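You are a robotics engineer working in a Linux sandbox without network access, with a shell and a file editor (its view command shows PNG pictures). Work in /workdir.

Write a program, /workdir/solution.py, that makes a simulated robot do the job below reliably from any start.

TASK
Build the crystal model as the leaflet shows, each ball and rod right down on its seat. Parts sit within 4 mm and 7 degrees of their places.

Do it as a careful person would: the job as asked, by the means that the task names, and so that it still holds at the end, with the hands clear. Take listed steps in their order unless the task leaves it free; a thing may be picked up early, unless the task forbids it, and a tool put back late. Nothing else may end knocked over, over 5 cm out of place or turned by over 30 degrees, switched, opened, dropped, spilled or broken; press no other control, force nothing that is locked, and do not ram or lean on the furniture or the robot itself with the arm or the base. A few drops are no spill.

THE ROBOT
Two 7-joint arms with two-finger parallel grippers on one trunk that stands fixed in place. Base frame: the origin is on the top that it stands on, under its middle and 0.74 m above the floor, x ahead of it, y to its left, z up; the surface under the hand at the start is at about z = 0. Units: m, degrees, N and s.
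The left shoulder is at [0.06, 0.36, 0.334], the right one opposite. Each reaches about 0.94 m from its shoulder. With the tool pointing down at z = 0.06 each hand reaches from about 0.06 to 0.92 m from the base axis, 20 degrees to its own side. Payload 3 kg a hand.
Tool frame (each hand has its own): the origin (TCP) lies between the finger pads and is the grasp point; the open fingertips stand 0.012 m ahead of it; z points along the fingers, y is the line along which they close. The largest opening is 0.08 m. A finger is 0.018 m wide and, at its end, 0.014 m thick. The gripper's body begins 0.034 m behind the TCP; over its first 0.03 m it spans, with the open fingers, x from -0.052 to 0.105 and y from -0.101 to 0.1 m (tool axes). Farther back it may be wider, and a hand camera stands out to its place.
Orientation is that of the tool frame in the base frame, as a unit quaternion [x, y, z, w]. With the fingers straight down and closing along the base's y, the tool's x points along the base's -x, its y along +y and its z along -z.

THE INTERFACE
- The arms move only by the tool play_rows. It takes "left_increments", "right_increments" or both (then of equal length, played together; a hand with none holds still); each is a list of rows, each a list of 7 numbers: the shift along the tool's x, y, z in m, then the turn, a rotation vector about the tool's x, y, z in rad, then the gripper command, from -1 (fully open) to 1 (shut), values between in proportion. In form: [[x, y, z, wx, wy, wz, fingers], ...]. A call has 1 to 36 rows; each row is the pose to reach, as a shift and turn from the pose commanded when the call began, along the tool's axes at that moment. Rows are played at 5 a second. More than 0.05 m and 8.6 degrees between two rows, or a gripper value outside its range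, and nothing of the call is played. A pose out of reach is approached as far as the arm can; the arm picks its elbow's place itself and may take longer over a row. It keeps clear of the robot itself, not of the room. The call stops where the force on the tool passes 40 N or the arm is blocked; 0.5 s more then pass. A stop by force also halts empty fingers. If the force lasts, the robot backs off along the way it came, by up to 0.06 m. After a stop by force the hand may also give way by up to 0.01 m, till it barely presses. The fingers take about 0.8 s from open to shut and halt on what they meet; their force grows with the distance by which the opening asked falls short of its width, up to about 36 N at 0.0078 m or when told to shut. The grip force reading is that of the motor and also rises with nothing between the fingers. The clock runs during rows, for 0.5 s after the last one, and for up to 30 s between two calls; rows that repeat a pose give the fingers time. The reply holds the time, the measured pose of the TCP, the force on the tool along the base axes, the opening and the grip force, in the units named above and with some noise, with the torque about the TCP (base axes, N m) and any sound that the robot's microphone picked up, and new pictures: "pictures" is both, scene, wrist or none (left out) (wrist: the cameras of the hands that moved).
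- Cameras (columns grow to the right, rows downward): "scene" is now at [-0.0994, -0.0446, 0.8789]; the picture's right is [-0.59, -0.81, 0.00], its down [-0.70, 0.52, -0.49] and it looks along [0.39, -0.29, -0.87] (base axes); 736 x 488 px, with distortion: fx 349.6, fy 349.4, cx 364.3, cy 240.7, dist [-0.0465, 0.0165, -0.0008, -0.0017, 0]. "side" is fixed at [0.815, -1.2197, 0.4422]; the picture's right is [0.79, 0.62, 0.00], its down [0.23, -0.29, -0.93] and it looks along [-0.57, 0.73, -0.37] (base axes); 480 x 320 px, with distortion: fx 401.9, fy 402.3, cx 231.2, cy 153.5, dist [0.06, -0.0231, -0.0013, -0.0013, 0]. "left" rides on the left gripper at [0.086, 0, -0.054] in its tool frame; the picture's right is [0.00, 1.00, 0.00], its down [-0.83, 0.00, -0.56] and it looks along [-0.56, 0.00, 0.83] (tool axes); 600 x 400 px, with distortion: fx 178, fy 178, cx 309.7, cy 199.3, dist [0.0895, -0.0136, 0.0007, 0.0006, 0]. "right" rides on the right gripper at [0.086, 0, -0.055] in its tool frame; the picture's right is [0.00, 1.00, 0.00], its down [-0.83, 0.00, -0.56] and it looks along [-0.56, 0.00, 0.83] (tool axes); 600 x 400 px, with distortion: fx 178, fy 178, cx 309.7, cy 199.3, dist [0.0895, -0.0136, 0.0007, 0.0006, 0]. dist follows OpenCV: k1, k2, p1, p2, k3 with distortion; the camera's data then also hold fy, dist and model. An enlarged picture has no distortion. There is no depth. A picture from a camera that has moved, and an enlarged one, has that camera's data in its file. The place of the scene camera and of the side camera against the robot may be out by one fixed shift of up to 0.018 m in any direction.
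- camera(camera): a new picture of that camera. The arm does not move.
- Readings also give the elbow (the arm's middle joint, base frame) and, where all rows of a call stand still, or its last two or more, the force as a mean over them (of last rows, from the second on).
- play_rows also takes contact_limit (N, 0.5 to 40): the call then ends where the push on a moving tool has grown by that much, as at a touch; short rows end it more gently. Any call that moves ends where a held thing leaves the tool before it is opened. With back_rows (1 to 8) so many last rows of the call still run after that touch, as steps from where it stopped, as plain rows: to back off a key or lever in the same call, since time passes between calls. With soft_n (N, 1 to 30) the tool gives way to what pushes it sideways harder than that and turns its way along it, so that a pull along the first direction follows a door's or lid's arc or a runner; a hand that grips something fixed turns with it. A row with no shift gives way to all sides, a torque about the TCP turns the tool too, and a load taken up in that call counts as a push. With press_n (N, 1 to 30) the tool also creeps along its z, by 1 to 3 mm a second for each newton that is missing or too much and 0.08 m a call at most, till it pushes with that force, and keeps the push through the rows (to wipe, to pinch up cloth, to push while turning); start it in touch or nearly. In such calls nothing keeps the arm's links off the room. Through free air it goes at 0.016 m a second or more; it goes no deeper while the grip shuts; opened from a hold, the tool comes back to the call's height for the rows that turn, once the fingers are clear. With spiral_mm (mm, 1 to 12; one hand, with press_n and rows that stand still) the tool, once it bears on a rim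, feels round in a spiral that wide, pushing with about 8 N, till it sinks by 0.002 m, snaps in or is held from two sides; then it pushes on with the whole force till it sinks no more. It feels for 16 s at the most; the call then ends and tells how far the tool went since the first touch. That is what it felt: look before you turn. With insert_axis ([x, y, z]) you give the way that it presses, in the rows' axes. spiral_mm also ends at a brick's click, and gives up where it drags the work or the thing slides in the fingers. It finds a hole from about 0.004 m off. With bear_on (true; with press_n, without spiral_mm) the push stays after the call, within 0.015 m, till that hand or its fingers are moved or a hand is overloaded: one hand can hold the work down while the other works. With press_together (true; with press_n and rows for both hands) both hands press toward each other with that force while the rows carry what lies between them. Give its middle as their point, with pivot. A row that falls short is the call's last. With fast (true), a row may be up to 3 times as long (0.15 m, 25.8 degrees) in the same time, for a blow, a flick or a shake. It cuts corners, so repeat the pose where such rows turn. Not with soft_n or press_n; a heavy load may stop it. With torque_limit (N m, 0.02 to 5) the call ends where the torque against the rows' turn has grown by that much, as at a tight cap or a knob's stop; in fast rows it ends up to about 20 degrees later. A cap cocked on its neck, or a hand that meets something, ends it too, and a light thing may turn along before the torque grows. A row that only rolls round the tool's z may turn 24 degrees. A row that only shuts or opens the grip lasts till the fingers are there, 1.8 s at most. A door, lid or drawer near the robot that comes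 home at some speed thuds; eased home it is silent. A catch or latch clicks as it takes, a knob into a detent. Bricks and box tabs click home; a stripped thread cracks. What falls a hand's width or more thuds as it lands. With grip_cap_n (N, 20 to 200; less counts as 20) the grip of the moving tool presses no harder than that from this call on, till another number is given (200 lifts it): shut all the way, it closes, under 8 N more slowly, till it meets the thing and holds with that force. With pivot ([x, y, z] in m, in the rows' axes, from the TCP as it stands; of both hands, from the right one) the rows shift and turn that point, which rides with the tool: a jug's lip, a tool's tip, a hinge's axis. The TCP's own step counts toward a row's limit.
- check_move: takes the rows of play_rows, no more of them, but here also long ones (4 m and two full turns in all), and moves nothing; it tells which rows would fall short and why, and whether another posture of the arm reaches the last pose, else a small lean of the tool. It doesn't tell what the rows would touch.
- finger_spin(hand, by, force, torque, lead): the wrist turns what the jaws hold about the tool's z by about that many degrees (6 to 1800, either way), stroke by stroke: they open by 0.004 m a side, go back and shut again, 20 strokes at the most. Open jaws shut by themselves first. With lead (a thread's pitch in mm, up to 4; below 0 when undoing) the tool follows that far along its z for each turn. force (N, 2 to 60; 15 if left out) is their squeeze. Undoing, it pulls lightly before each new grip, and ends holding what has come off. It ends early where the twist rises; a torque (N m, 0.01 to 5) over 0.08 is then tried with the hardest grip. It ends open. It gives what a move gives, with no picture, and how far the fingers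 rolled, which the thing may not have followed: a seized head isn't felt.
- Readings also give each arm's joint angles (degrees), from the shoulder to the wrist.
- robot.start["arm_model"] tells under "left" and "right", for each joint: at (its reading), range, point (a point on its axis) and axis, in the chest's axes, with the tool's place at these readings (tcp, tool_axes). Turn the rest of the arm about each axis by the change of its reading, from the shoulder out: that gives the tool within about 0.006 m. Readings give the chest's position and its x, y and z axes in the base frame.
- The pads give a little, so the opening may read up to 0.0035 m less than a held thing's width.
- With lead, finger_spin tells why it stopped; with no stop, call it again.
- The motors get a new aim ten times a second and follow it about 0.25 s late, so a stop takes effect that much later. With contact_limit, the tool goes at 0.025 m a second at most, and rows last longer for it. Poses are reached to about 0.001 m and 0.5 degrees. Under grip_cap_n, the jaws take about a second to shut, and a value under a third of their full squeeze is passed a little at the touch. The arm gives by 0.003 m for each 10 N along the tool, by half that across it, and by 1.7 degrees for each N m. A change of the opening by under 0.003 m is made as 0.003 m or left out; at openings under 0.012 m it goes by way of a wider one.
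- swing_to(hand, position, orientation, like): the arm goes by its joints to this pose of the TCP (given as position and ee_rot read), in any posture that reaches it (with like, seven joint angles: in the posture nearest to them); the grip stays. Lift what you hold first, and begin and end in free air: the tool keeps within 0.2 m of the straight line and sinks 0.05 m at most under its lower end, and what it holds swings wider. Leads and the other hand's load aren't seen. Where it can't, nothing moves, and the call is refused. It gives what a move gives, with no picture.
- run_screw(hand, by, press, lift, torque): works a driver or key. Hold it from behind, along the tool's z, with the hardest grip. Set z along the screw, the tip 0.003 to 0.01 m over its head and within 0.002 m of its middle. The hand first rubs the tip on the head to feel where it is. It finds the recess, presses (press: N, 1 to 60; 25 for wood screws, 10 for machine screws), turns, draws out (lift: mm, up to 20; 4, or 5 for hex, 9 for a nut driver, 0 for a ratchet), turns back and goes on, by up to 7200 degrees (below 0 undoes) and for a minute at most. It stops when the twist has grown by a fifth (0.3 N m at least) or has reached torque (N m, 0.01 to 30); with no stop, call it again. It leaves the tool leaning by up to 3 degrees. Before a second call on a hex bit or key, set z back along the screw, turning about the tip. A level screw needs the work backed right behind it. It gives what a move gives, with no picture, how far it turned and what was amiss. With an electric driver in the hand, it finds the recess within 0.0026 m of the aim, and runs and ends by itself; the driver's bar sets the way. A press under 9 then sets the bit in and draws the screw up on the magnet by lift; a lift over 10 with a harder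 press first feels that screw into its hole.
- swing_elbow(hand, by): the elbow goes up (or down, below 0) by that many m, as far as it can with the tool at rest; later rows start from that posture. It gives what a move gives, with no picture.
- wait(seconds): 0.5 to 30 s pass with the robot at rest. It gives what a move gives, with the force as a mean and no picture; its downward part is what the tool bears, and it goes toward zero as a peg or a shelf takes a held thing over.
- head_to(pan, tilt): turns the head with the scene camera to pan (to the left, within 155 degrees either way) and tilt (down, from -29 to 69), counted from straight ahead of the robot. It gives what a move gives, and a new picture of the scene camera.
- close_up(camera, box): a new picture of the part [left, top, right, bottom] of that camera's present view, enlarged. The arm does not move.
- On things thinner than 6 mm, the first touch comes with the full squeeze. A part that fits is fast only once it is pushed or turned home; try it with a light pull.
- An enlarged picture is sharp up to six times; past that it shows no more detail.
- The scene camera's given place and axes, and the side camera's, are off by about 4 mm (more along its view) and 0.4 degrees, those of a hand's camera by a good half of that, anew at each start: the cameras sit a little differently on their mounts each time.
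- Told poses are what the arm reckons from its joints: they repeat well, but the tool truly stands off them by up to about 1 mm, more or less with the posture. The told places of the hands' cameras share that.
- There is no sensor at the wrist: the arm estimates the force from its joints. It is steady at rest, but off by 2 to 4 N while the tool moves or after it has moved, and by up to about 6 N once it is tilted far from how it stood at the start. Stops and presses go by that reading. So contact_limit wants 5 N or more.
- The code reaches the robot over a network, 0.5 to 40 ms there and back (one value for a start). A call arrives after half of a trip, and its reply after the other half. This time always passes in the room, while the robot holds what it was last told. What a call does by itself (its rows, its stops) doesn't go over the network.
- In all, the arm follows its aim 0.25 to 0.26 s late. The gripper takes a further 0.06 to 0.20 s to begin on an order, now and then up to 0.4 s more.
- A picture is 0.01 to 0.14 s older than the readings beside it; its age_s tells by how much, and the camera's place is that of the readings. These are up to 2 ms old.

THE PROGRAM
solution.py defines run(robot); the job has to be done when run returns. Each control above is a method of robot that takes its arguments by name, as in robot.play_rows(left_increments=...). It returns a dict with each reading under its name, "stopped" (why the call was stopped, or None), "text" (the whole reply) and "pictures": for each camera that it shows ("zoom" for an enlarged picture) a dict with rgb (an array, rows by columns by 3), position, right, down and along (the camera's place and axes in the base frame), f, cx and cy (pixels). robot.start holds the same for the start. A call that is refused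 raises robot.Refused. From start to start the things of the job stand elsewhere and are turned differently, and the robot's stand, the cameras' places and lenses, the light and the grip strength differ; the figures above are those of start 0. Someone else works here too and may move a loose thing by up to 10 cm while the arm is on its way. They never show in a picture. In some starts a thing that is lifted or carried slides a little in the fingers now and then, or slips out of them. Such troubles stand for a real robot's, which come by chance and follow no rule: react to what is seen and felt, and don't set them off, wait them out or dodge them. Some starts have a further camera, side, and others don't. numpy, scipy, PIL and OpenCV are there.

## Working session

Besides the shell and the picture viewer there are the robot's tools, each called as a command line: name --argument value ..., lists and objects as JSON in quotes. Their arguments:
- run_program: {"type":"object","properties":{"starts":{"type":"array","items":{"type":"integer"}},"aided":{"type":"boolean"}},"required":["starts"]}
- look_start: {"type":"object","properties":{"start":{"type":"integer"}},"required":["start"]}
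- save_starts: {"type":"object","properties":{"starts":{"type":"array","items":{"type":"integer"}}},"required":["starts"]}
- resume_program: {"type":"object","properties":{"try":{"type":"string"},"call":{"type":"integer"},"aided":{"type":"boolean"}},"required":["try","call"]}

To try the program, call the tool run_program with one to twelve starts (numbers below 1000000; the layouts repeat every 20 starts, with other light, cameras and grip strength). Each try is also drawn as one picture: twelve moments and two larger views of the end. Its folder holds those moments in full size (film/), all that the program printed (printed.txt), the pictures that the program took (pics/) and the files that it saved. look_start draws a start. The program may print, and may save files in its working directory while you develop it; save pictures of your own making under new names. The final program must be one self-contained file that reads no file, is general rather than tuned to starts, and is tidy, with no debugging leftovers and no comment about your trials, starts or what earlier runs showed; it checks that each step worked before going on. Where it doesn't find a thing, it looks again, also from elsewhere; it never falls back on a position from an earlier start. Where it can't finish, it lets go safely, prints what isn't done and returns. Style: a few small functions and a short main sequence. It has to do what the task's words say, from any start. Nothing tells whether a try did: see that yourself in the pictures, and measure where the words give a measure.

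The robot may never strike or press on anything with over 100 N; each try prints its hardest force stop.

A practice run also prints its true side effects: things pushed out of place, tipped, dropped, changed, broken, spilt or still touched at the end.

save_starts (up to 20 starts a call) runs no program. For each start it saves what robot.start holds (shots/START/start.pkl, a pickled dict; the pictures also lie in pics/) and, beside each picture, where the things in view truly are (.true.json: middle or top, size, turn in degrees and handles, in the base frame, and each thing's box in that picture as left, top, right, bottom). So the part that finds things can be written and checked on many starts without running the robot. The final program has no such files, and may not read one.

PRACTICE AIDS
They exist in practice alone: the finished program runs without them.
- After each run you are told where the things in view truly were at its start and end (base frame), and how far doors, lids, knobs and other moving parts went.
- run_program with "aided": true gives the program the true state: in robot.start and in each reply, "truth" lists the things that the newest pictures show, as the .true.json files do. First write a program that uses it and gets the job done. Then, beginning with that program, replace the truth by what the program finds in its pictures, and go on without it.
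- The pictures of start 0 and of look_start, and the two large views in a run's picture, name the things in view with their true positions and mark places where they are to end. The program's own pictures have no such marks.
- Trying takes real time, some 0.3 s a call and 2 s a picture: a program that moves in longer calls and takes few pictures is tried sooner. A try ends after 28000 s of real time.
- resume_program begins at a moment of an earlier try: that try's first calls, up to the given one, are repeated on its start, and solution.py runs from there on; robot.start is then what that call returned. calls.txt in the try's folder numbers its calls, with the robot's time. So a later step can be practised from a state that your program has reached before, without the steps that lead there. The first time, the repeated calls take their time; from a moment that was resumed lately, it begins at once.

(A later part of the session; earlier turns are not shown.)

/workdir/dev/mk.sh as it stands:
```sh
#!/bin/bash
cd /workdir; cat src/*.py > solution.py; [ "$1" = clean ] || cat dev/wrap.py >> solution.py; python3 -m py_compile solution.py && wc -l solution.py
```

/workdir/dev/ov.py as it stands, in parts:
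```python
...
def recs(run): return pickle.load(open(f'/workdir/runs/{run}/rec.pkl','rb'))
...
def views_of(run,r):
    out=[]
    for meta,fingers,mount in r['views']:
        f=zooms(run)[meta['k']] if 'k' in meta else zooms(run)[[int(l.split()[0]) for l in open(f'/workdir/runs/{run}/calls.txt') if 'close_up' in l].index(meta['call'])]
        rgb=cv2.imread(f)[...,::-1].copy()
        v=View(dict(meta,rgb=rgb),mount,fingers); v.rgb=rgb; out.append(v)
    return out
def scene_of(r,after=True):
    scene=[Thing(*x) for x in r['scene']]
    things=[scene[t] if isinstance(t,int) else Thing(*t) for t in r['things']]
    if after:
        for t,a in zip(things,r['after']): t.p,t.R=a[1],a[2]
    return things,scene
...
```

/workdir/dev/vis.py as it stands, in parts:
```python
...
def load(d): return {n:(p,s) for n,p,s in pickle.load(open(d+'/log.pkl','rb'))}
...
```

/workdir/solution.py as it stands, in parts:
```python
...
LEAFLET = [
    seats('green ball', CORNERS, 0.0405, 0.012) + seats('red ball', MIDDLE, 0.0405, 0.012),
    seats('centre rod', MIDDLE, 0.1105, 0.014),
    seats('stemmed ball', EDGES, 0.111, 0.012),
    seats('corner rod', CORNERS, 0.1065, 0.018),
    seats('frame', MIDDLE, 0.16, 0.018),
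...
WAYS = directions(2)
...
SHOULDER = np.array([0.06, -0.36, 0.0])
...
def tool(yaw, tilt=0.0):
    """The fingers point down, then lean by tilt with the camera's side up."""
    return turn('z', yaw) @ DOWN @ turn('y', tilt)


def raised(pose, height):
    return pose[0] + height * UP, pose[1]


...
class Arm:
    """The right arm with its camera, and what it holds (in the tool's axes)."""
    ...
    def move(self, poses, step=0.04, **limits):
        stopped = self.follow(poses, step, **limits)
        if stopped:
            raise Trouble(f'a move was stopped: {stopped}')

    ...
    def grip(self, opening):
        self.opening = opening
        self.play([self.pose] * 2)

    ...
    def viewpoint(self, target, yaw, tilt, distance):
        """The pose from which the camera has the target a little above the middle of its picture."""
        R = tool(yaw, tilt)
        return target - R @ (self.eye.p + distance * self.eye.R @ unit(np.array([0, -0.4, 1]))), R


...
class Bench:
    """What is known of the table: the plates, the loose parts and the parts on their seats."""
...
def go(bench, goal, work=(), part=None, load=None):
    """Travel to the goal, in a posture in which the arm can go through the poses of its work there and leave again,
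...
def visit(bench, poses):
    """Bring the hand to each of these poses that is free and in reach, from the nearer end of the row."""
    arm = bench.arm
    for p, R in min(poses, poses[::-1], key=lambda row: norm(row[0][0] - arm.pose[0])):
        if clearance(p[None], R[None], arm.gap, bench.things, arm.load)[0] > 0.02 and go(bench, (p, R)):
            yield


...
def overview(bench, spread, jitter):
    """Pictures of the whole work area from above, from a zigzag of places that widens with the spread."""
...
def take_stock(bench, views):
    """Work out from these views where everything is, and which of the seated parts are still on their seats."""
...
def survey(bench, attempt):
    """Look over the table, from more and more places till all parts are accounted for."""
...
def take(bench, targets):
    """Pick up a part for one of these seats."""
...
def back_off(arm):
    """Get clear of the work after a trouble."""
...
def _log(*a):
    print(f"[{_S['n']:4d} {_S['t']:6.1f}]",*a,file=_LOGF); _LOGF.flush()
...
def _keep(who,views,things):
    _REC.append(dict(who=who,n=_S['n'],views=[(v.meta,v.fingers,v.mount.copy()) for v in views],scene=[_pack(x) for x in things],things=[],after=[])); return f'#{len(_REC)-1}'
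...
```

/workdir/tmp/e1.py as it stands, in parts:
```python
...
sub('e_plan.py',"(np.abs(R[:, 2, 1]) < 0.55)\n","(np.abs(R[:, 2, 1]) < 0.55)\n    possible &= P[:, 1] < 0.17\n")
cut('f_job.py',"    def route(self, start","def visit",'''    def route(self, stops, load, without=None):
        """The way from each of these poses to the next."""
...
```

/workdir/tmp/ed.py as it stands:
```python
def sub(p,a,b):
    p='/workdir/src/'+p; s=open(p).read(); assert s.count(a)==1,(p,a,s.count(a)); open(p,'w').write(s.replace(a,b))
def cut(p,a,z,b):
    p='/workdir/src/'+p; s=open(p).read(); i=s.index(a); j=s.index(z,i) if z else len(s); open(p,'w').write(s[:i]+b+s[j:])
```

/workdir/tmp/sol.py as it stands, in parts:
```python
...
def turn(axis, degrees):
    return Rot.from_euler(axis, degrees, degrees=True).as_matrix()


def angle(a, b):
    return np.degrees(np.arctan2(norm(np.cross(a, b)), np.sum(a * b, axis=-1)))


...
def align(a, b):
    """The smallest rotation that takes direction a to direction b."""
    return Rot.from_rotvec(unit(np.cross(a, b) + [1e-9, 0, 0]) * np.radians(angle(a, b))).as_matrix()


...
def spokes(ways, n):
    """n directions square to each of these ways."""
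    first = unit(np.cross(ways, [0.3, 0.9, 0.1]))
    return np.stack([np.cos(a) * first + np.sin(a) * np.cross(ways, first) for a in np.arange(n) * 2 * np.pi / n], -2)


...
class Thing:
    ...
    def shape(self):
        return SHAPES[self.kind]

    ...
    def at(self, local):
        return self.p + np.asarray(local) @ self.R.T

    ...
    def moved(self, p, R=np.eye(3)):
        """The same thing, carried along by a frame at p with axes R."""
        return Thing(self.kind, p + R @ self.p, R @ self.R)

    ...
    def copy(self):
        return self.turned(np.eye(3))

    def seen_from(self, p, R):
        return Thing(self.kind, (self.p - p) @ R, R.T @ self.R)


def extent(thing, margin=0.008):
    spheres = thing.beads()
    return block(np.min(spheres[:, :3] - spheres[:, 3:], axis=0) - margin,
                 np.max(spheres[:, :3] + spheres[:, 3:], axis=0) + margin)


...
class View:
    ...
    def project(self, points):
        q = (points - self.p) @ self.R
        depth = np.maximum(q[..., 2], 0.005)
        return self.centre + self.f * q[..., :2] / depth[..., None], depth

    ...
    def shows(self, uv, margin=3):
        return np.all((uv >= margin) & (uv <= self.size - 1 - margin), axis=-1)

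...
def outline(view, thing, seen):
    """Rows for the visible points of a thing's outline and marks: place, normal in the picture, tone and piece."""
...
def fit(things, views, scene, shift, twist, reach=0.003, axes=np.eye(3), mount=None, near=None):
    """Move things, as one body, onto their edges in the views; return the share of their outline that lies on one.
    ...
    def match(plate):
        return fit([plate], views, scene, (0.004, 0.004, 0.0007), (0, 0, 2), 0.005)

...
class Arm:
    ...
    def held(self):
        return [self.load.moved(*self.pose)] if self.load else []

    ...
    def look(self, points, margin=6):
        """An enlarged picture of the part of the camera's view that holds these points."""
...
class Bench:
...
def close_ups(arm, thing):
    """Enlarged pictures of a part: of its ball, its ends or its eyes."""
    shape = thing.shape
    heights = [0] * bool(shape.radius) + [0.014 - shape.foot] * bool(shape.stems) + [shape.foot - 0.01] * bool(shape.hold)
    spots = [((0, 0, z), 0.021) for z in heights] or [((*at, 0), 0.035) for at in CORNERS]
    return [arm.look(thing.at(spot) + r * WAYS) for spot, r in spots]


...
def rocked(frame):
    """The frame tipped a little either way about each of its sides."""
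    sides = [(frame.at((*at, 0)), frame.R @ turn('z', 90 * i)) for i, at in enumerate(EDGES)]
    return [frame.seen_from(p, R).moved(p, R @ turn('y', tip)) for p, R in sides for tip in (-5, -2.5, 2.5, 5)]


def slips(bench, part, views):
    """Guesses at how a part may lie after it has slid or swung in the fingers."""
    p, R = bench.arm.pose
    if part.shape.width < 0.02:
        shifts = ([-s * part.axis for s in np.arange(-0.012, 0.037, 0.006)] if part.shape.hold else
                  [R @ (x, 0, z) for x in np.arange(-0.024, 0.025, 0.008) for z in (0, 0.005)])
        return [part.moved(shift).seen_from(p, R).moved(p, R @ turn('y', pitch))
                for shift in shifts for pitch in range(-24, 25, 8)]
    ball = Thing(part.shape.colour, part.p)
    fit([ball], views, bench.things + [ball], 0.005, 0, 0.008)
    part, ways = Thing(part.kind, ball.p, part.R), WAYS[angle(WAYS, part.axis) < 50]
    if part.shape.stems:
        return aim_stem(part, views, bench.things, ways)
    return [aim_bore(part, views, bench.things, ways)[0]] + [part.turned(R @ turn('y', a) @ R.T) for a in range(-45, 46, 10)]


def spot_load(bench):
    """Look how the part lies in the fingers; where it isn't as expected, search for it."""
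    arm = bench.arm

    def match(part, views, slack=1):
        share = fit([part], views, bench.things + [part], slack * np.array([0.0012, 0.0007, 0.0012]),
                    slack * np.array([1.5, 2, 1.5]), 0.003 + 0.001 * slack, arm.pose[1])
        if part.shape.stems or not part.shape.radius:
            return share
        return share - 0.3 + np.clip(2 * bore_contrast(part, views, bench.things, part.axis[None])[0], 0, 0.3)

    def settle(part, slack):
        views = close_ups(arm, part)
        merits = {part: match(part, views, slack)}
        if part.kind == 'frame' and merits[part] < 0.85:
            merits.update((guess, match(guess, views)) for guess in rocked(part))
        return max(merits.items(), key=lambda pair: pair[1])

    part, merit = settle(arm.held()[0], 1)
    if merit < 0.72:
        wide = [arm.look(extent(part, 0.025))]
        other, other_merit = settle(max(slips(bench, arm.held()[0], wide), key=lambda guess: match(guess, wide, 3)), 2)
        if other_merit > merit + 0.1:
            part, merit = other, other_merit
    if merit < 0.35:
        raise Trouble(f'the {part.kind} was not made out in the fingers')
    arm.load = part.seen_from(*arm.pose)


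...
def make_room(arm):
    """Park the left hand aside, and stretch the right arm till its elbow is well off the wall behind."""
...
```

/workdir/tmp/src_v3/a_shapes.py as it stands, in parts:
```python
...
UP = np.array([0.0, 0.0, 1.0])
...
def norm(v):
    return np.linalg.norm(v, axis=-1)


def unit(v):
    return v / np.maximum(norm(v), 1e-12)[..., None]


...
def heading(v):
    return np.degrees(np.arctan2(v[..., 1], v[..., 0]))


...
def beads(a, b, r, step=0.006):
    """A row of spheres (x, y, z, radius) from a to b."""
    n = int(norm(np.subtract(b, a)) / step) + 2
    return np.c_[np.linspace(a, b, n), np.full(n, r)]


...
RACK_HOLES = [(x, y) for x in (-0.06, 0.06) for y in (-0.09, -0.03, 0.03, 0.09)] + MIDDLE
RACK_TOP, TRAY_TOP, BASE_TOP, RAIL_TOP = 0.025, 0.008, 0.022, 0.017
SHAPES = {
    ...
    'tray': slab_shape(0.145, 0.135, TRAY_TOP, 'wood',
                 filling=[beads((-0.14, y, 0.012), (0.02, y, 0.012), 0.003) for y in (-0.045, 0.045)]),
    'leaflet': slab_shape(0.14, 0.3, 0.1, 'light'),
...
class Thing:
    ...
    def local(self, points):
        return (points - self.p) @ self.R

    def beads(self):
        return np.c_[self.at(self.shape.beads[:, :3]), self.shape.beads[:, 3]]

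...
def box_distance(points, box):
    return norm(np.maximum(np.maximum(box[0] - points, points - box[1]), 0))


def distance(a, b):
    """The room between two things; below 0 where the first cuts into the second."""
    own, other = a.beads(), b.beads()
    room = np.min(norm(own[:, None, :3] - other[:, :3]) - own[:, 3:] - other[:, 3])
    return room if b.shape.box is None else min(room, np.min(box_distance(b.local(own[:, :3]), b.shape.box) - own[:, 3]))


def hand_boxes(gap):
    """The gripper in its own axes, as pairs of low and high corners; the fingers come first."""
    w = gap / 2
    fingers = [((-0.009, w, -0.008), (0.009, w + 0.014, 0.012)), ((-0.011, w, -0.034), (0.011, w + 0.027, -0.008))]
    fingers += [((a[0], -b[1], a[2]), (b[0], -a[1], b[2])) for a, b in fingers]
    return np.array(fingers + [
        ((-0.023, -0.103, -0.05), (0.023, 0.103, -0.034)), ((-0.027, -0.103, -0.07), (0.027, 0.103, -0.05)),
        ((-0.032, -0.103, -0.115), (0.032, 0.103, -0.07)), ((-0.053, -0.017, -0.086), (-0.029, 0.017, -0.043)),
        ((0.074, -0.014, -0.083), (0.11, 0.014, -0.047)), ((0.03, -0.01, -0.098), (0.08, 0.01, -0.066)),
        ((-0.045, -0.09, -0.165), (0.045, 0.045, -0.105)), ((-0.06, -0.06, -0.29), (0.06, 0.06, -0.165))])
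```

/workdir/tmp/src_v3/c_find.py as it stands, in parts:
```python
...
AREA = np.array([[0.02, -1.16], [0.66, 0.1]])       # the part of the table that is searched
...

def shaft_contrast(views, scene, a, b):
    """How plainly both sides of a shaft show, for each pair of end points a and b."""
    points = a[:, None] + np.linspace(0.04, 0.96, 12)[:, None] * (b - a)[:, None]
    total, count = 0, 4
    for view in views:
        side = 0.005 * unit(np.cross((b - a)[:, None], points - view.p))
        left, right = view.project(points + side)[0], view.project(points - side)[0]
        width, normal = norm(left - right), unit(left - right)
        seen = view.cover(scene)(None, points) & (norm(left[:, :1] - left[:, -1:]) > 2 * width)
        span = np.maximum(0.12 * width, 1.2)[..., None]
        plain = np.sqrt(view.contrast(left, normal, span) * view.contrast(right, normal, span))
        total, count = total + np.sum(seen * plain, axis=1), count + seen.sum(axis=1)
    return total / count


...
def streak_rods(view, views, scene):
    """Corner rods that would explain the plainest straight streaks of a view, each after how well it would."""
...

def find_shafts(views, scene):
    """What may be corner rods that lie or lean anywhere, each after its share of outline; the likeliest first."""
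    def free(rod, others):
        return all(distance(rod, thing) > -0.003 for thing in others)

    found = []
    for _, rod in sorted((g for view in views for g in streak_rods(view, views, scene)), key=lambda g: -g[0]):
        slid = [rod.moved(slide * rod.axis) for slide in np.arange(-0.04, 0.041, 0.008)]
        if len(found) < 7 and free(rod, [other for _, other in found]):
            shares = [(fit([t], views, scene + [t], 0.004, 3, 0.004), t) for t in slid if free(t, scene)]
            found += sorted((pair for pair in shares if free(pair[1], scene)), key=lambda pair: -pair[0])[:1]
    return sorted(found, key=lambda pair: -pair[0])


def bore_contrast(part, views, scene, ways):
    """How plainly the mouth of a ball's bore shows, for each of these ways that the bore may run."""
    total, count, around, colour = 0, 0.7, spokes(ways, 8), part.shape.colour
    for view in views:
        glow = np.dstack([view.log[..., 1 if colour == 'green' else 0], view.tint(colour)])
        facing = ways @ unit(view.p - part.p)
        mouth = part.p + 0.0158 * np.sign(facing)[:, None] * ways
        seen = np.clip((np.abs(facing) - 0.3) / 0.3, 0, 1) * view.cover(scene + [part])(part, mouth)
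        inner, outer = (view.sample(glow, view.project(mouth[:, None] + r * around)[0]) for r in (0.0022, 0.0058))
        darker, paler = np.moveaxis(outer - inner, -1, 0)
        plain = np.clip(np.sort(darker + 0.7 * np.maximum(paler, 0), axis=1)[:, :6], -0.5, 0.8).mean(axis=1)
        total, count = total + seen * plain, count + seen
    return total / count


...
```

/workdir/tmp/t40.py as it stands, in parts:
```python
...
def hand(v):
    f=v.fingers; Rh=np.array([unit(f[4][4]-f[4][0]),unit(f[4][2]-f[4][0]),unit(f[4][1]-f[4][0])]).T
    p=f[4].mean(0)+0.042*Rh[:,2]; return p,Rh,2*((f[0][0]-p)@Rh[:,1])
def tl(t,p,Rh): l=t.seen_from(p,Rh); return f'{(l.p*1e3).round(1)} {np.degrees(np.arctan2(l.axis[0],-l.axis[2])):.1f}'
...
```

```bash
cd /workdir/tmp; python3 - <<'E'
from ed import *
cut('f_job.py','def slips(','    ball = Thing(part.shape.colour','''def slips(bench, part, views):
    """Guesses at how a part may lie after it has slid or swung in the fingers. A rod that points at the camera
    shows too little to be borne out."""
    p, R = bench.arm.pose
    if part.shape.width < 0.02:
        shifts = ([-s * part.axis for s in np.arange(-0.012, 0.033, 0.004)] if part.shape.hold else
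                  [R @ (x, 0, z) for x in np.arange(-0.024, 0.025, 0.008) for z in (0, 0.005)])
        guesses = [part.moved(shift).seen_from(p, R).moved(p, R @ turn('y', pitch))
                   for shift in shifts for pitch in range(-24, 25, 4 if part.shape.hold else 8)]
        return [t for t in guesses if not part.shape.hold or 13 < angle(t.axis, views[0].p - t.p) < 167]
''')
cut('f_job.py','    def settle(part, slack):','    if merit < 0.35:','''    def settle(part, views, slack):
        merits = {part: match(part, views, slack)}
        if part.kind == 'frame' and merits[part] < 0.85:
            merits.update((guess, match(guess, views)) for guess in rocked(part))
        return max(merits.items(), key=lambda pair: pair[1])

    expected, = arm.held()
    views = close_ups(arm, expected)
    part, merit = settle(expected.copy(), views, 1)
    if merit < (0.86 if part.shape.hold else 0.72):
        views.append(arm.look(extent(part, 0.025)))
        guess = max(slips(bench, expected, views), key=lambda guess: match(guess, views, 2))
        other, other_merit = settle(guess, close_ups(arm, guess), 2)
        if other_merit > merit + 0.05:
            part, merit = other, other_merit
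''')
E
cd ..; cat > tmp/t43.py <<'E'
# replay of recorded in-hand searches with the present spot_load
import sys; sys.path.insert(0,'/workdir/tmp')
from t40 import *
import sol
for d in sys.argv[1:]:
    run=d.split('/')[-1]
    try: R=recs(run)
    except Exception: continue
    for i,r in enumerate(R):
        if r['who']!='slips' or (run=='020_start37' and i>116): continue
        j=max(k for k in range(i) if R[k]['who']=='spot_load' and R[k-1]['n']!=R[k]['n']); nxt=[x for x in R[i+1:i+20] if x['n']==R[i+1]['n'] and x['who']=='spot_load']
        if not nxt: continue
        nxt=max(nxt,key=lambda x:x['share'])
        close=views_of(run,R[j]); wide=views_of(run,r)[-1]; close2=views_of(run,nxt); p,Rh,gap=hand(wide); th,sc=scene_of(R[j],False); sc=[s for s in sc if s is not th[0]]
        Q=[close,close2]; sol.close_ups=lambda *a:list(Q.pop(0))
        arm=types.SimpleNamespace(pose=(p,Rh),gap=gap,load=th[0].seen_from(p,Rh),look=lambda *a:wide); arm.held=lambda:[arm.load.moved(p,Rh)]
        t=time.time(); first=tl(th[0],p,Rh)
        try: sol.spot_load(types.SimpleNamespace(arm=arm,things=sc)); res=tl(arm.held()[0],p,Rh)
        except Trouble as e: res=str(e)
        print(run,i,th[0].kind,'expected',first,f'{R[j]["share"]:.2f} | old',tl(Thing(*nxt['after'][0]),p,Rh),f'{nxt["share"]:.2f} | new',res,f'{time.time()-t:.1f}s',flush=True)
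E
python3 tmp/t43.py runs/020_* runs/019_* > tmp/o1.txt 2>&1 & python3 tmp/t43.py runs/018_* runs/017_* > tmp/o2.txt 2>&1; wait; cat tmp/o1.txt tmp/o2.txt | cut -c1-190 | head -60
```

```text
020_start20 10 green ball expected [0.2 0.7 7.3] 48.0 0.72 | old [-0.3  0.7  7.2] 44.6 0.73 | new [-0.1  0.7  7.1] 47.6 0.0s
020_start24 22 red ball expected [-0.5 -0.   2.9] 6.0 0.51 | old [-5.   0.4  7. ] 4.1 0.98 | new [-4.9  0.4  7. ] 4.2 0.6s
020_start28 22 red ball expected [-1.   0.1  3.2] -1.2 0.59 | old [-1.7  0.7  3.2] -3.6 0.90 | new [-1.5  0.7  3.1] -3.3 0.7s
020_start28 70 stemmed ball expected [-0.2  0.   2.5] 5.6 0.57 | old [-1.8  0.   3.4] 16.5 0.95 | new [-1.7  0.   3.4] 16.5 0.6s
020_start37 55 stemmed ball expected [0.1 0.  2.4] -41.7 0.65 | old [2.5 0.7 8.7] -43.5 0.95 | new [3.6 0.8 8. ] -42.6 0.5s
020_start37 115 corner rod expected [-15.6  -0.   38.2] 24.0 0.47 | old [-46.3   0.5  46.3] 43.6 0.57 | new [-26.5  -0.   65.5] 21.9 6.7s
020_start38 158 green ball expected [-1.   0.9  7.8] -2.5 0.71 | old [-1.2  0.9  7.8] -8.1 0.84 | new [-1.1  0.9  7.9] -6.3 0.8s
018_start0 6 green ball expected [ 0.7 -0.   6.7] 47.4 0.71 | old [1.  0.9 7.9] 50.9 0.70 | new [0.9 0.9 8. ] 47.6 0.8s
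018_start0 10 green ball expected [1.1 0.8 7.9] 46.9 0.66 | old [1.4 0.9 7.2] 51.5 0.75 | new [1.2 0.9 7.3] 48.2 0.0s
018_start0 14 green ball expected [1.2 0.8 7.3] 47.5 0.66 | old [1.3 0.9 7.5] 49.7 0.68 | new [1.4 1.  7.4] 48.5 0.0s
018_start0 18 green ball expected [1.4 0.8 7.4] 47.5 0.69 | old [1.5 0.9 7.4] 51.8 0.69 | new [1.5 1.  7.4] 48.6 0.0s
018_start0 22 green ball expected [1.5 0.9 7.4] 47.7 0.70 | old [0.7 0.5 8.1] 51.0 0.71 | new [1.1 0.5 7.8] 47.0 0.7s
018_start0 25 green ball expected [0.7 0.5 8.1] 51.0 0.66 | old [1.1 0.6 7.1] 48.3 0.68 | new [1.1 0.7 7.2] 51.2 0.7s
018_start0 29 green ball expected [1.  0.7 7.2] 50.8 0.59 | old [0.2 0.7 8. ] 46.0 0.67 | new [0.5 0.6 7.8] 50.5 0.8s
018_start0 32 green ball expected [0.6 0.7 7.7] 52.7 0.64 | old [0.5 0.4 9. ] 54.1 0.66 | new [0.8 0.4 8.9] 50.4 0.0s
018_start0 36 green ball expected [0.9 0.5 8.9] 53.2 0.73 | old [0.8 1.  8.5] 53.5 0.77 | new [0.8 0.9 8.5] 53.2 0.0s
018_start0 40 green ball expected [0.8 0.9 8.6] 53.3 0.71 | old [0.8 0.6 9. ] 53.9 0.76 | new [0.9 0.5 8.9] 53.4 0.0s
018_start0 45 red ball expected [-0.1  0.   7.6] 18.0 0.96 | old [ 1.  -0.1  6.1] 16.6 0.94 | new [ 0.7 -0.1  6.3] 16.5 0.0s
018_start0 48 red ball expected [ 0.7 -0.1  6.3] 16.5 0.95 | old [0.8 0.4 5.7] 17.6 0.94 | new [0.7 0.5 5.7] 17.4 0.0s
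018_start0 52 red ball expected [0.7 0.5 5.7] 17.4 0.90 | old [0.7 0.7 5.8] 17.2 0.93 | new [0.8 0.7 5.7] 17.2 0.0s
018_start0 56 red ball expected [0.8 0.7 5.7] 17.2 0.89 | old [1.7 0.5 5.5] 15.7 0.89 | new [1.5 0.5 5.7] 15.8 0.0s
018_start0 81 green ball expected [-1.   0.3  7.6] 5.3 0.90 | old [-0.5  0.1  7.4] 4.5 0.91 | new [-0.6  0.2  7.5] 4.7 0.0s
018_start0 86 green ball expected [ 0.2 -0.   2.9] -0.1 0.84 | old [0.  0.9 3. ] -1.9 0.96 | new [0.5 0.9 2.8] -0.5 0.0s
018_start0 89 green ball expected [0.5 0.9 2.8] -0.4 0.85 | old [0.  0.8 2.7] -0.6 0.90 | new [0.1 0.8 2.7] -0.2 0.0s
018_start0 93 green ball expected [0.1 0.8 2.7] -0.2 0.83 | old [-0.1  0.8  3.1] -1.3 0.93 | new [0.1 0.9 3. ] -0.3 0.0s
018_start0 97 green ball expected [0.1 0.9 3. ] -0.3 0.86 | old [-0.5  0.9  3. ] -1.8 0.94 | new [-0.3  0.9  2.9] -0.7 0.0s
018_start0 275 frame expected [ -0.5 -70.   10.1] 0.1 0.60 | old [  0.  -69.8   8.1] -0.4 0.62 | new [ -0.  -69.8   6.5] 0.1 2.0s
018_start0 278 frame expected [ -0.3 -69.7   9.5] -0.0 0.63 | old [ -0.6 -69.5   9.5] 0.1 0.63 | new [ -0.3 -69.6   7.3] 0.0 2.1s
018_start0 282 frame expected [ -0.6 -69.5   9.5] 0.2 0.59 | old [-11.1 -69.5  11.3] -0.3 0.50 | new [ -0.3 -69.6   7.5] 0.1 2.0s
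018_start0 290 green ball expected [ 2.  -0.3  7.2] 47.4 0.69 | old [2.6 0.3 9.3] 44.1 0.68 | new [3.1 0.2 9. ] 45.5 0.0s
018_start0 294 green ball expected [3.1 0.2 9. ] 45.8 0.66 | old [2.6 0.3 9. ] 45.0 0.74 | new [3.1 0.5 8.7] 45.3 0.7s
018_start0 298 green ball expected [3.1 0.5 8.7] 45.5 0.70 | old [ 3.1 -0.1  8.5] 50.4 0.67 | new [3.3 0.  8.7] 44.7 0.7s
018_start0 303 red ball expected [0.4 0.  7.5] 17.7 0.96 | old [1.8 0.7 5.6] 17.0 0.95 | new [1.2 0.6 6.1] 16.6 0.0s
018_start0 306 red ball expected [1.2 0.6 6.1] 16.6 0.95 | old [1.8 0.5 5.3] 17.4 0.95 | new [1.5 0.5 5.5] 17.3 0.0s
018_start0 310 red ball expected [1.5 0.5 5.5] 17.3 0.95 | old [1.6 0.5 5.6] 17.5 0.96 | new [1.7 0.6 5.7] 17.5 0.0s
018_start0 314 red ball expected [1.7 0.6 5.7] 17.5 0.96 | old [1.6 0.8 5.6] 17.6 0.97 | new [1.7 0.7 5.6] 17.6 0.0s
018_start0 324 green ball expected [2.3 0.8 5.9] 17.5 0.86 | old [2.3 0.8 5.7] 17.2 0.86 | new [2.3 0.8 5.7] 17.3 0.0s
018_start1 13 red ball expected [ 0.4 -0.   2.9] 6.1 0.87 | old [-0.   0.1  2.6] 2.9 0.92 | new [0.4 0.2 2.2] 4.8 0.0s
018_start1 16 red ball expected [0.4 0.2 2.2] 4.8 0.91 | old [0.2 0.9 2.2] 3.6 0.89 | new [0.4 0.9 2.1] 4.0 0.0s
Traceback (most recent call last):
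  File "/workdir/tmp/t43.py", line 14, in <module>
    close=views_of(run,R[j]); wide=views_of(run,r)[-1]; close2=views_of(run,nxt); p,Rh,gap=hand(wide); th,sc=scene_of(R[j],False); sc=[s for s in sc if s is not th[0]]
                                                               ~~~~~~~~^^^^^^^^^
  File "/workdir/dev/ov.py", line 10, in views_of
    f=zooms(run)[meta['k']] if 'k' in meta else zooms(run)[[int(l.split()[0]) for l in open(f'/workdir/runs/{run}/calls.txt') if 'close_up' in l].index(meta['call'])]
                                                           ~~~~~~~~~~~~~~~~~~~~~~~~~~~~~~~~~~~~~~~~~~~~~~~~~~~~~~~~~~~~~~~~~~~~~~~~~~~~~~~~~~~~~~~~~~~~^^^^^^^^^^^^^^
ValueError: 118 is not in list
```

```bash
cd /workdir/tmp; python3 - <<'E'
from ed import *
sub('a_shapes.py',"filling=[beads((-0.14, y, 0.012), (0.02, y, 0.012), 0.003) for y in (-0.045, 0.045)]","filling=[beads((-0.14, y, 0.013), (0.02, y, 0.013), 0.004) for y in (-0.045, 0.045)]")
sub('a_shapes.py',"RACK_TOP, TRAY_TOP, BASE_TOP, RAIL_TOP = 0.025, 0.008, 0.022, 0.017","RACK_TOP, TRAY_TOP, BASE_TOP = 0.025, 0.008, 0.022")
cut('a_shapes.py','def distance(a, b):','def hand_boxes','''def distances(a, b):
    """For each bead of the first thing, its room from the second; below 0 where it cuts into that."""
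    own, other = a.beads(), b.beads()
    room = np.min(norm(own[:, None, :3] - other[:, :3]) - other[:, 3], axis=1)
    if b.shape.box is not None:
        room = np.minimum(room, box_distance(b.local(own[:, :3]), b.shape.box))
    return room - own[:, 3]


def distance(a, b):
    return distances(a, b).min()


''')
sub('c_find.py','''    for view in views:
        side = 0.005 * unit(''','''    for view in showing(views, points):
        side = 0.005 * unit(''')
sub('c_find.py','def shaft_contrast(','''def showing(views, points):
    return [view for view in views if view.shows(view.project(points)[0]).any()]


def shaft_contrast(''')
sub('c_find.py',"    total, count = 0, 4\n","    total, count = np.zeros(len(a)), 4\n")
cut('c_find.py','def find_shafts(','def bore_contrast','''def rests(rod, scene):
    """Whether a rod lies in the searched area, cuts into nothing and is borne up on both sides of its middle."""
    room = np.min([rod.beads()[:, 2] - 0.005] + [distances(rod, thing) for thing in scene], axis=0)
    borne = max(half.min() for half in np.array_split(room, 2)) < 0.006
    return borne and room.min() > -0.0035 and box_distance(rod.p[:2], AREA) == 0


def slide_shaft(rod, views, scene, span):
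    """The rod slid along itself by up to span, to where it rests and fits best, after its share of outline."""
    views = showing(views, rod.beads()[:, :3])
    guesses = [rod.moved(slide * rod.axis) for slide in np.linspace(-span, span, 11)]
    shares = [(fit([guess], views, scene + [guess], 0.004, 3, 0.004), guess) for guess in guesses]
    return max((pair for pair in shares if rests(pair[1], scene)), key=lambda pair: pair[0], default=(0, rod))


def find_shafts(views, scene):
    """What may be corner rods that lie or lean anywhere, each after its share of outline; the likeliest first."""
    found = []
    for _, rod in sorted((g for view in views for g in streak_rods(view, views, scene)), key=lambda g: -g[0]):
        if len(found) < 8 and all(distance(rod, other) > -0.003 for other in scene + [t for _, t in found]):
            found.append(slide_shaft(rod, views, scene, 0.04))
    return sorted(found, key=lambda pair: -pair[0])


''')
E
cd ..; grep -n RAIL_TOP src/*.py; cat > tmp/t44.py <<'E'
import sys; sys.path.insert(0,'/workdir/dev')
from ov import *
def d(s,x): return f'{s:.2f} {(x.p*1e3).round()} t{angle(x.axis,UP):.0f} h{heading(x.axis):.0f}'
for arg in sys.argv[1:]:
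    run,sel=arg.split(':'); R=recs(run)
    for i in map(int,sel.split(',')):
        V=views_of(run,R[i]); sc=scene_of(R[i])[1][:-1]
        for name,v in (('1',V[:10]),('2',V[10:22]),('3',V[22:]),('1+2',V[:22])):
            t=time.time(); F=find_shafts(v,sc); print(run,i,name,len(v),f'{time.time()-t:.0f}s',[d(*f) for f in F[:3]],flush=True)
E
python3 tmp/t44.py 020_start33:104,139 020_start25:116 > tmp/o1.txt 2>&1 & python3 tmp/t44.py 020_start37:110,213 020_start25:123 > tmp/o2.txt 2>&1; wait; cat tmp/o1.txt tmp/o2.txt
```

```text
020_start33 104 1 10 9s ['0.58 [ 400. -240.   36.] t88 h-45', '0.39 [ 436. -285.   30.] t74 h137', '0.30 [ 265. -837.   36.] t85 h-180']
020_start33 104 2 12 10s ['0.63 [ 395. -241.   31.] t89 h-44', '0.52 [ 315. -110.   12.] t85 h3', '0.50 [ 173. -754.   31.] t87 h88']
020_start33 104 3 10 10s ['0.47 [  56. -447.   54.] t89 h-2', '0.00 [ 299. -797.   85.] t41 h100', '0.00 [ 259. -707.   45.] t90 h178']
020_start33 104 1+2 22 27s ['0.45 [ 250. -707.   34.] t88 h-1', '0.44 [ 238. -831.   15.] t90 h177', '0.44 [ 245. -834.   29.] t90 h-2']
020_start33 139 1 10 10s ['0.67 [ 398. -238.   37.] t84 h136', '0.43 [ 236. -829.   16.] t90 h178', '0.00 [ 263. -833.   61.] t90 h-1']
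020_start33 139 2 12 10s ['0.68 [ 398. -238.   34.] t88 h134', '0.48 [ 358. -108.   14.] t90 h3', '0.42 [ 202. -828.   16.] t87 h-3']
020_start33 139 3 10 10s ['0.95 [ 396. -241.   30.] t89 h135', '0.00 [ 258. -838.   43.] t87 h179', '0.00 [ 294. -821.  113.] t16 h122']
020_start33 139 1+2 22 25s ['0.66 [ 398. -238.   34.] t89 h134', '0.52 [ 174. -767.   36.] t84 h87', '0.47 [ 235. -830.   14.] t90 h-2']
020_start25 116 1 10 10s ['0.45 [ 281. -835.   28.] t88 h-178', '0.43 [ 266. -832.   14.] t90 h1', '0.26 [ 232. -389.   14.] t89 h-179']
020_start25 116 2 12 11s ['0.51 [ 287. -708.   33.] t90 h-179', '0.50 [ 213. -806.   32.] t94 h90', '0.00 [ 329. -741.  103.] t21 h-133']
020_start25 116 3 10 9s ['0.77 [650.  36.   5.] t89 h-90', '0.63 [ 353. -107.    4.] t90 h-180', '0.00 [ 333. -387.   13.] t90 h-180']
020_start25 116 1+2 22 28s ['0.45 [ 285. -835.   29.] t86 h1', '0.42 [ 277. -707.   33.] t91 h-179', '0.00 [271. -96.  67.] t30 h162']
020_start37 110 1 10 10s ['0.54 [ 279. -713.   29.] t88 h-1', '0.51 [ 337. -396.   15.] t90 h168', '0.49 [ 289. -708.   38.] t88 h1']
020_start37 110 2 12 11s ['0.59 [ 346. -305.   28.] t90 h109', '0.53 [ 202. -749.   32.] t92 h-90', '0.48 [ 341. -395.   19.] t88 h168']
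020_start37 110 3 10 9s ['0.00 [ 319. -808.  103.] t20 h140', '0.00 [ 340. -396.   13.] t90 h-12', '0.00 [ 298. -832.   63.] t85 h-179']
020_start37 110 1+2 22 30s ['0.59 [ 205. -783.   35.] t92 h-90', '0.51 [ 344. -299.   28.] t90 h109', '0.49 [ 374. -403.   18.] t90 h-12']
020_start37 213 1 3 4s ['0.52 [ 271. -611.    7.] t86 h-27', '0.28 [ 215. -581.   28.] t67 h163', '0.00 [ 321. -616.   59.] t70 h-20']
020_start37 213 2 0 0s []
020_start37 213 3 0 0s []
020_start37 213 1+2 3 4s ['0.52 [ 271. -611.    7.] t86 h-27', '0.28 [ 215. -581.   28.] t67 h163', '0.00 [ 321. -616.   59.] t70 h-20']
020_start25 123 1 10 10s ['0.67 [ 302. -107.    5.] t90 h180', '0.50 [ 351. -634.    4.] t92 h-179', '0.00 [ 281. -838.   39.] t84 h-177']
020_start25 123 2 12 10s ['0.61 [ 284. -830.   17.] t90 h-177', '0.55 [ 213. -783.   31.] t88 h-90', '0.00 [ 329. -738.  101.] t20 h-136']
020_start25 123 3 10 10s ['0.53 [ 292. -108.    5.] t90 h180', '0.00 [ 277. -839.   41.] t86 h-178', '0.00 [ 402. -525.   95.] t7 h-90']
020_start25 123 1+2 22 25s ['0.51 [ 306. -107.   17.] t94 h180', '0.48 [ 287. -711.   27.] t82 h6', '0.27 [ 321. -837.   36.] t83 h-175']
```

```bash
cd /workdir; python3 dev/ov.py 020_start37 3 560 111 124 213 -r -g 1.4
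```

```text
(no output)
```

View /workdir/tmp/a.png

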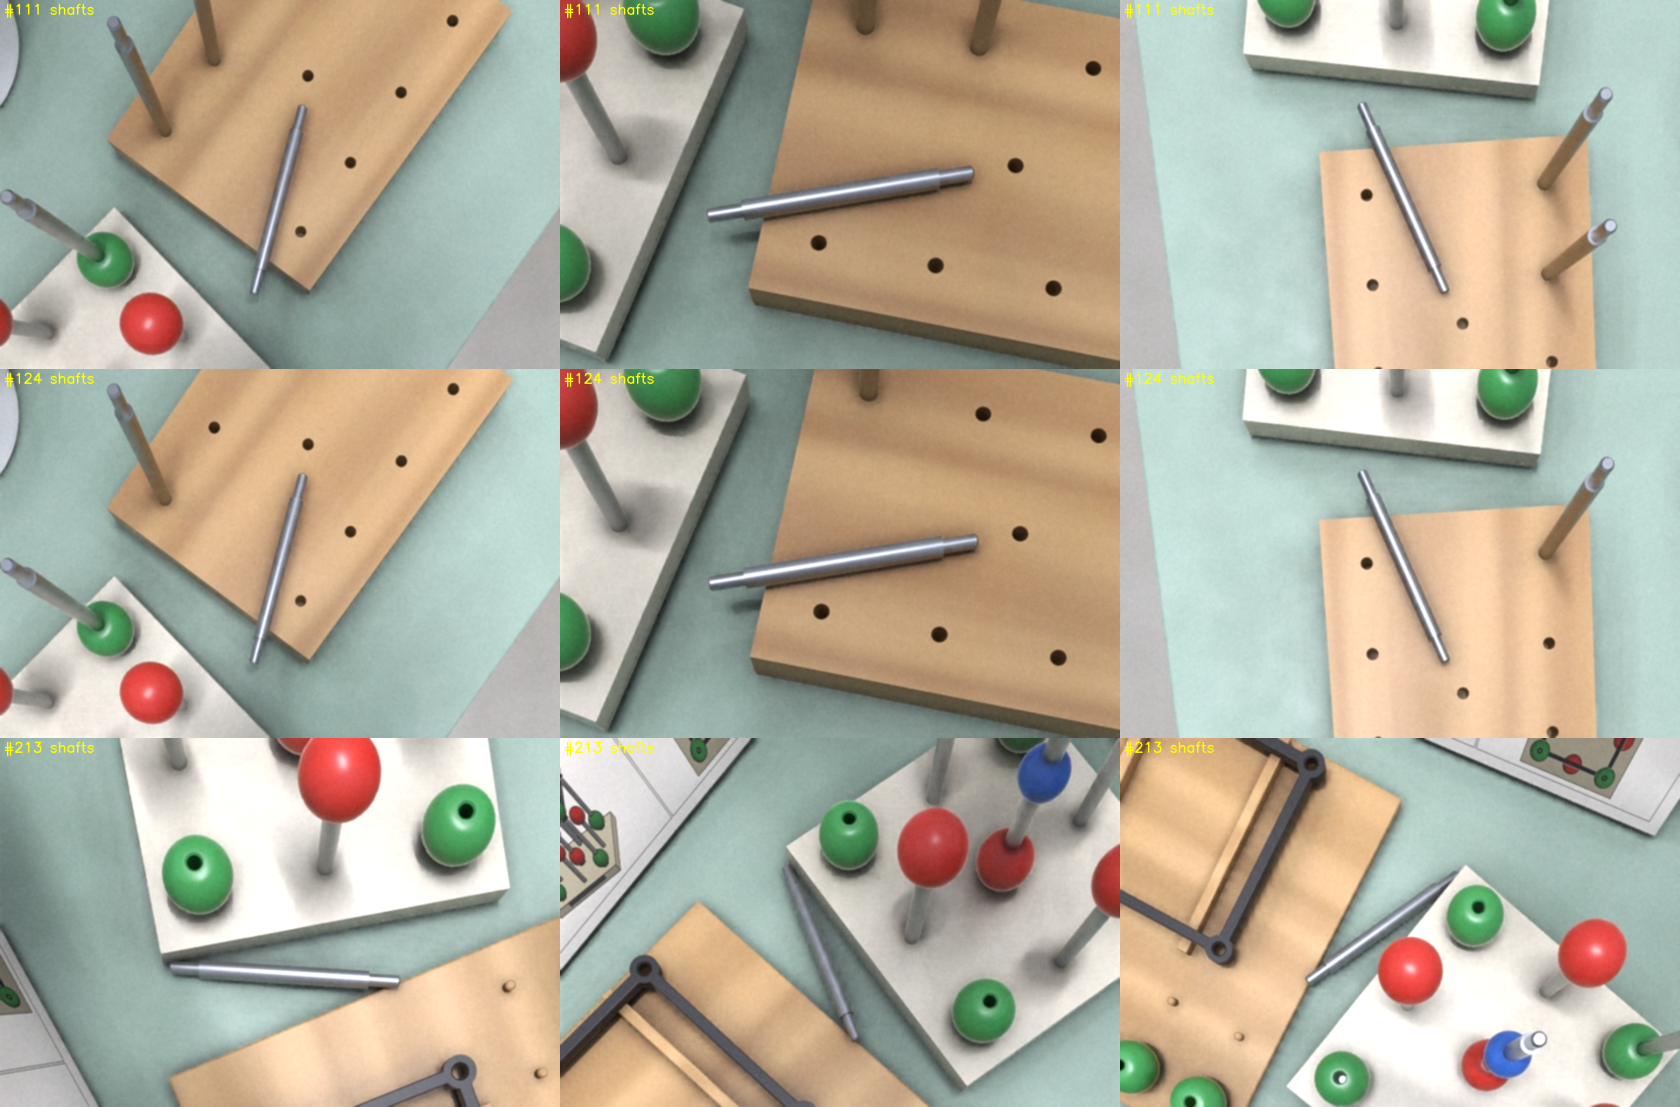

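```bash
cd /workdir/tmp; python3 - <<'E'
from ed import *
cut('c_find.py','def slide_shaft(','def find_shafts','''def hone_shaft(rod, views, scene, span):
    """The rod moved onto its two sides and then slid by up to span to where it rests and fits, after its share."""
    ends, views = rod.at([(0, 0, -0.04), (0, 0, 0.04)]), showing(views, rod.beads()[:, :3])
    scatter = np.random.default_rng(0).normal(size=(4000, 2, 2)) @ spokes(rod.axis, 4)[:2]
    for spread in (0.005, 0.003, 0.002, 0.001, 0.0005):
        tries = np.vstack([ends[None], ends + spread * scatter])
        ends = tries[shaft_contrast(views, scene, tries[:, 0], tries[:, 1]).argmax()]
    rod = Thing(rod.kind, ends.mean(axis=0), align(UP, (ends[1] - ends[0]) * np.sign(ends[1, 2] - ends[0, 2] + 1e-9)))
    guesses = [rod.moved(slide * rod.axis) for slide in np.arange(-span, span, 0.004)]
    shares = [(fit([guess], views, scene + [guess], 0.002, 1, 0.002), guess) for guess in guesses if rests(guess, scene)]
    return max(shares, key=lambda pair: pair[0], default=(0, rod))


''')
sub('c_find.py','slide_shaft(rod, views, scene, 0.04)','hone_shaft(rod, views, scene, 0.04)')
E
cd ..; cat > tmp/t45.py <<'E'
import sys; sys.path.insert(0,'/workdir/dev')
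from ov import *
def d(s,x): return f'{s:.2f} {(x.p*1e3).round(1)} t{angle(x.axis,UP):.0f} h{heading(x.axis):.0f}'
rng=np.random.default_rng(1)
for run,i,p,h in (('020_start37',111,(348.5,-312,30.4),-71),('020_start37',124,(348.5,-312,30.4),-71),('020_start37',213,(271,-610,8),-27),('020_start33',105,(395.5,-240.5,31),-45),('020_start33',140,(395.5,-240.5,31),-45)):
    R=recs(run); V=views_of(run,R[i]); sc=scene_of(R[i])[1][:-1]; out=[]; t=time.time()
    for k in range(5):
        rod=Thing('corner rod',np.array(p)/1e3+rng.normal(size=3)*0.005,align(UP,turn('z',h)[:,0]+rng.normal(size=3)*0.07))
        out.append(d(*hone_shaft(rod,V,sc,0.028)))
    print(run,i,f'{(time.time()-t)/5:.1f}s',out,flush=True)
E
python3 tmp/t45.py & python3 tmp/t44.py 020_start37:110 020_start33:104; wait
```

```text
020_start37 111 0.8s ['0.49 [ 351.9 -311.    33.4] t90 h109', '0.00 [ 346.8 -309.    24.6] t90 h-71', '0.56 [ 351.8 -311.    33.3] t88 h108', '0.54 [ 351.8 -311.2   33.2] t88 h108', '0.00 [ 351.5 -316.2   28.7] t84 h-67']
020_start37 124 0.8s ['0.55 [ 351.5 -310.9   31.4] t86 h108', '0.00 [ 350.2 -318.6   25.4] t88 h109', '0.00 [ 349.3 -316.1   24.8] t89 h109', '0.58 [ 352.2 -310.9   34.4] t90 h109', '0.57 [ 350.9 -310.6   32.1] t90 h-71']
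020_start37 213 0.5s ['0.00 [ 270.7 -609.3   -3.1] t90 h154', '0.00 [ 270.8 -609.4   -3.1] t89 h-26', '0.57 [ 266.  -608.1    2.8] t89 h-27', '0.53 [ 263.5 -606.8    2.8] t89 h-27', '0.00 [ 273.7 -610.9   -2.5] t85 h-27']
020_start33 105 0.4s ['0.00 [ 398.1 -240.8   28.9] t88 h135', '0.00 [ 396.  -238.8   28.7] t88 h135', '0.00 [ 394.  -236.8   28.5] t88 h135', '0.00 [ 401.2 -244.1   28.2] t88 h135', '0.00 [ 396.6 -239.5   28.6] t88 h135']
020_start37 110 1 10 14s ['0.57 [ 379. -405.   14.] t90 h-12', '0.50 [ 282. -710.   34.] t88 h-180', '0.44 [ 272. -713.   28.] t89 h180']
020_start33 140 0.5s ['0.00 [ 404.2 -247.6   27. ] t87 h134', '0.00 [ 392.5 -234.4   30.4] t83 h133', '0.00 [ 394.8 -237.8   28.1] t90 h-45', '0.30 [ 416.2 -258.5   29.6] t89 h-45', '0.48 [ 388.3 -232.9   25.5] t90 h-45']
020_start37 110 2 12 14s ['0.62 [ 203. -775.   31.] t89 h-90', '0.61 [ 374. -405.   12.] t89 h168', '0.44 [ 272. -841.   41.] t89 h-180']
020_start37 110 3 10 11s ['0.58 [ 347. -399.   16.] t89 h167', '0.00 [ 318. -809.  103.] t21 h141', '0.00 [ 298. -832.   62.] t88 h-180']
020_start37 110 1+2 22 43s ['0.61 [ 355. -402.   10.] t88 h-13', '0.55 [ 205. -772.   36.] t90 h90', '0.54 [ 364. -404.    9.] t89 h169']
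020_start33 104 1 10 9s ['0.37 [ 264. -838.   38.] t84 h-179', '0.00 [ 180. -754.   48.] t85 h87', '0.00 [ 263. -706.   46.] t90 h-2']
020_start33 104 2 12 12s ['0.54 [ 245. -706.   34.] t89 h-1', '0.48 [ 313. -110.   12.] t86 h-178', '0.00 [ 211. -785.   89.] t36 h35']
020_start33 104 3 10 12s ['0.70 [ 363. -400.   11.] t91 h167', '0.44 [ 236. -838.   41.] t90 h179', '0.00 [ 299. -798.   86.] t49 h94']
020_start33 104 1+2 22 41s ['0.59 [ 397. -237.   34.] t90 h-45', '0.48 [ 357. -395.   18.] t81 h163', '0.41 [ 252. -706.   34.] t86 h0']
```

```bash
cd /workdir; python3 - <<'E'
import json,glob
f=sorted(glob.glob('shots/0/pics/*scene*.true.json')+glob.glob('shots/0/*scene*.true.json'))[0]; T=json.load(open(f)); T=T if isinstance(T,list) else T.get('things',T)
for t in T:
    if 'corner' in t['name'] or 'stemmed' in t['name']: print(t); 
print([t['name'] for t in T])
E
grep -l SHAFTS runs/01*/log.txt; cat dev/e7.py | head -40
```

```text
{'name': 'stemmed red ball', 'centre': [0.305, -0.322, 0.073], 'size': [0.036, 0.036, 0.119], 'yaw': 92.0, 'tilt': 0, 'foot_top_z': [0.013, 0.132], 'box': [350, 214, 363, 239]}
{'name': 'corner rod', 'centre': [0.185, -0.327, 0.075], 'size': [0.01, 0.01, 0.135], 'yaw': 92.0, 'tilt': 0, 'foot_top_z': [0.007, 0.142], 'box': [383, 246, 387, 270]}
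{'name': 'stemmed red ball', 'centre': [0.303, -0.262, 0.073], 'size': [0.036, 0.036, 0.119], 'yaw': 92.0, 'tilt': 0, 'foot_top_z': [0.013, 0.132], 'box': [331, 225, 345, 251]}
{'name': 'corner rod', 'centre': [0.183, -0.267, 0.075], 'size': [0.01, 0.01, 0.135], 'yaw': 92.0, 'tilt': 0, 'foot_top_z': [0.007, 0.142], 'box': [365, 260, 369, 282]}
['crystal model base', 'green ball', 'green ball', 'green ball', 'green ball', 'green ball', 'green ball', 'green ball', 'green ball', 'red ball', 'red ball', 'square frame', 'stemmed red ball', 'corner rod', 'stemmed red ball', 'corner rod']
runs/017_start1/log.txt
def run(robot):
    a=Arm(robot); b=Arm(robot,'left')
    B=np.array(things(robot.start,'crystal model base')[0]['centre'])
    LOG.append(('start',robot.start['pictures']['right'],{k:v for k,v in robot.start.items() if k!='pictures'}))
    b.go([0.45,0.30,0.35]); a.last=b.last
    def go(p,R):
        rows=a.rows(p,R); a.play(rows+rows[-1:]*2)
    a.go([*a.p[:2],max(0.36,a.p[2])])
    a.go([0.38,-0.62,0.36],down(0,10))
    R=down(0,18)
    for i,y in enumerate((-0.80,-0.52,-0.24)):
        go(np.array([0.33,y,0.42])-R@CAM,R)
        a.shot(f's{i}',[160,30,460,230]); a.shot(f'w{i}',[0,0,600,400])
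    p,R=lookpose([0.33,-0.24,0.06],0,45,0.33); go(p,R); a.shot('o0',[160,30,460,230])
    cs=[B+[x,y,0] for x in(-.11,.11) for y in (-.11,.11)]
    for i,(yaw,tilt,d) in enumerate([(45,30,.36),(-30,50,.36),(-95,30,.36)]):
        p,R=lookpose(B,yaw,tilt,d); go(p,R); print(np.linalg.norm(a.p-p))
        pic=a.shot(f'f{i}'); a.shot(f'c{i}',boxof(pic,cs))
    p,R=lookpose([0.36,-0.77,0.02],-20,45,0.33); go(p,R); a.shot('o1',[160,30,460,230])
    dump()
```

```bash
cd /workdir; cat > dev/e8.py <<'E'


def _exp(robot):
    rng=np.random.default_rng(int(_START)); bench=Bench(Arm(robot)); arm=bench.arm; make_room(arm); survey(bench,0)
    base,rack=bench.plates['base'].p,bench.plates['rack'].p
    for k in range(4):
        try:
            take(bench,LEAFLET[3])
            p,R=arm.pose
            if k:
                to=rack+(base-rack)*(0,rng.uniform(.3,.6),rng.uniform(.7,1.1),rng.uniform(1.3,1.7))[k]+np.r_[rng.uniform(-.04,.06),0,0]; to[2]=rng.uniform(.2,.27)
                go(bench,(to,tool(heading(to-SHOULDER)+20,15)))
            arm.load=None; arm.grip(0.03); arm.move([raised(arm.pose,0.05)])
        except Trouble as e: _log('trouble',e); arm.load=None; arm.grip(0.03); back_off(arm)
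    robot.wait(seconds=5); T=[]
    _P=Arm.picture
    def pic(s,*a):
        v=_P(s,*a)
        for t in _S['truth']:
            if t['name']=='corner rod' and all(norm(np.subtract(t['centre'],u['centre']))>.004 for u in T): T.append(t)
        return v
    Arm.picture=pic; views=[]
    for spread in (1,2):
        views+=overview(bench,spread,0)
        take_stock(bench,views)
    _keep('data',views,bench.things); _REC[-1]['truth']=list(T); _log('RODS',T)
    for t in list(T):
        if t['tilt']>5 and t['centre'][2]>0:
            rod=Thing('corner rod',np.array(t['centre']),turn('z',t['yaw'])@turn('y',90))
            v=[arm.look(rod.p+0.085*WAYS) for _ in visit(bench,[arm.viewpoint(rod.p,heading(rod.p-SHOULDER)+yaw,tilt,0.4) for yaw,tilt in ((-65,30),(0,40),(75,30))])]
            _keep('near',v,bench.things); _REC[-1]['truth']=t
_run0=_exp
E
cp solution.py tmp/solution_020.py; bash dev/mk.sh; cat dev/e8.py >> solution.py
```

```text
1591 solution.py
```

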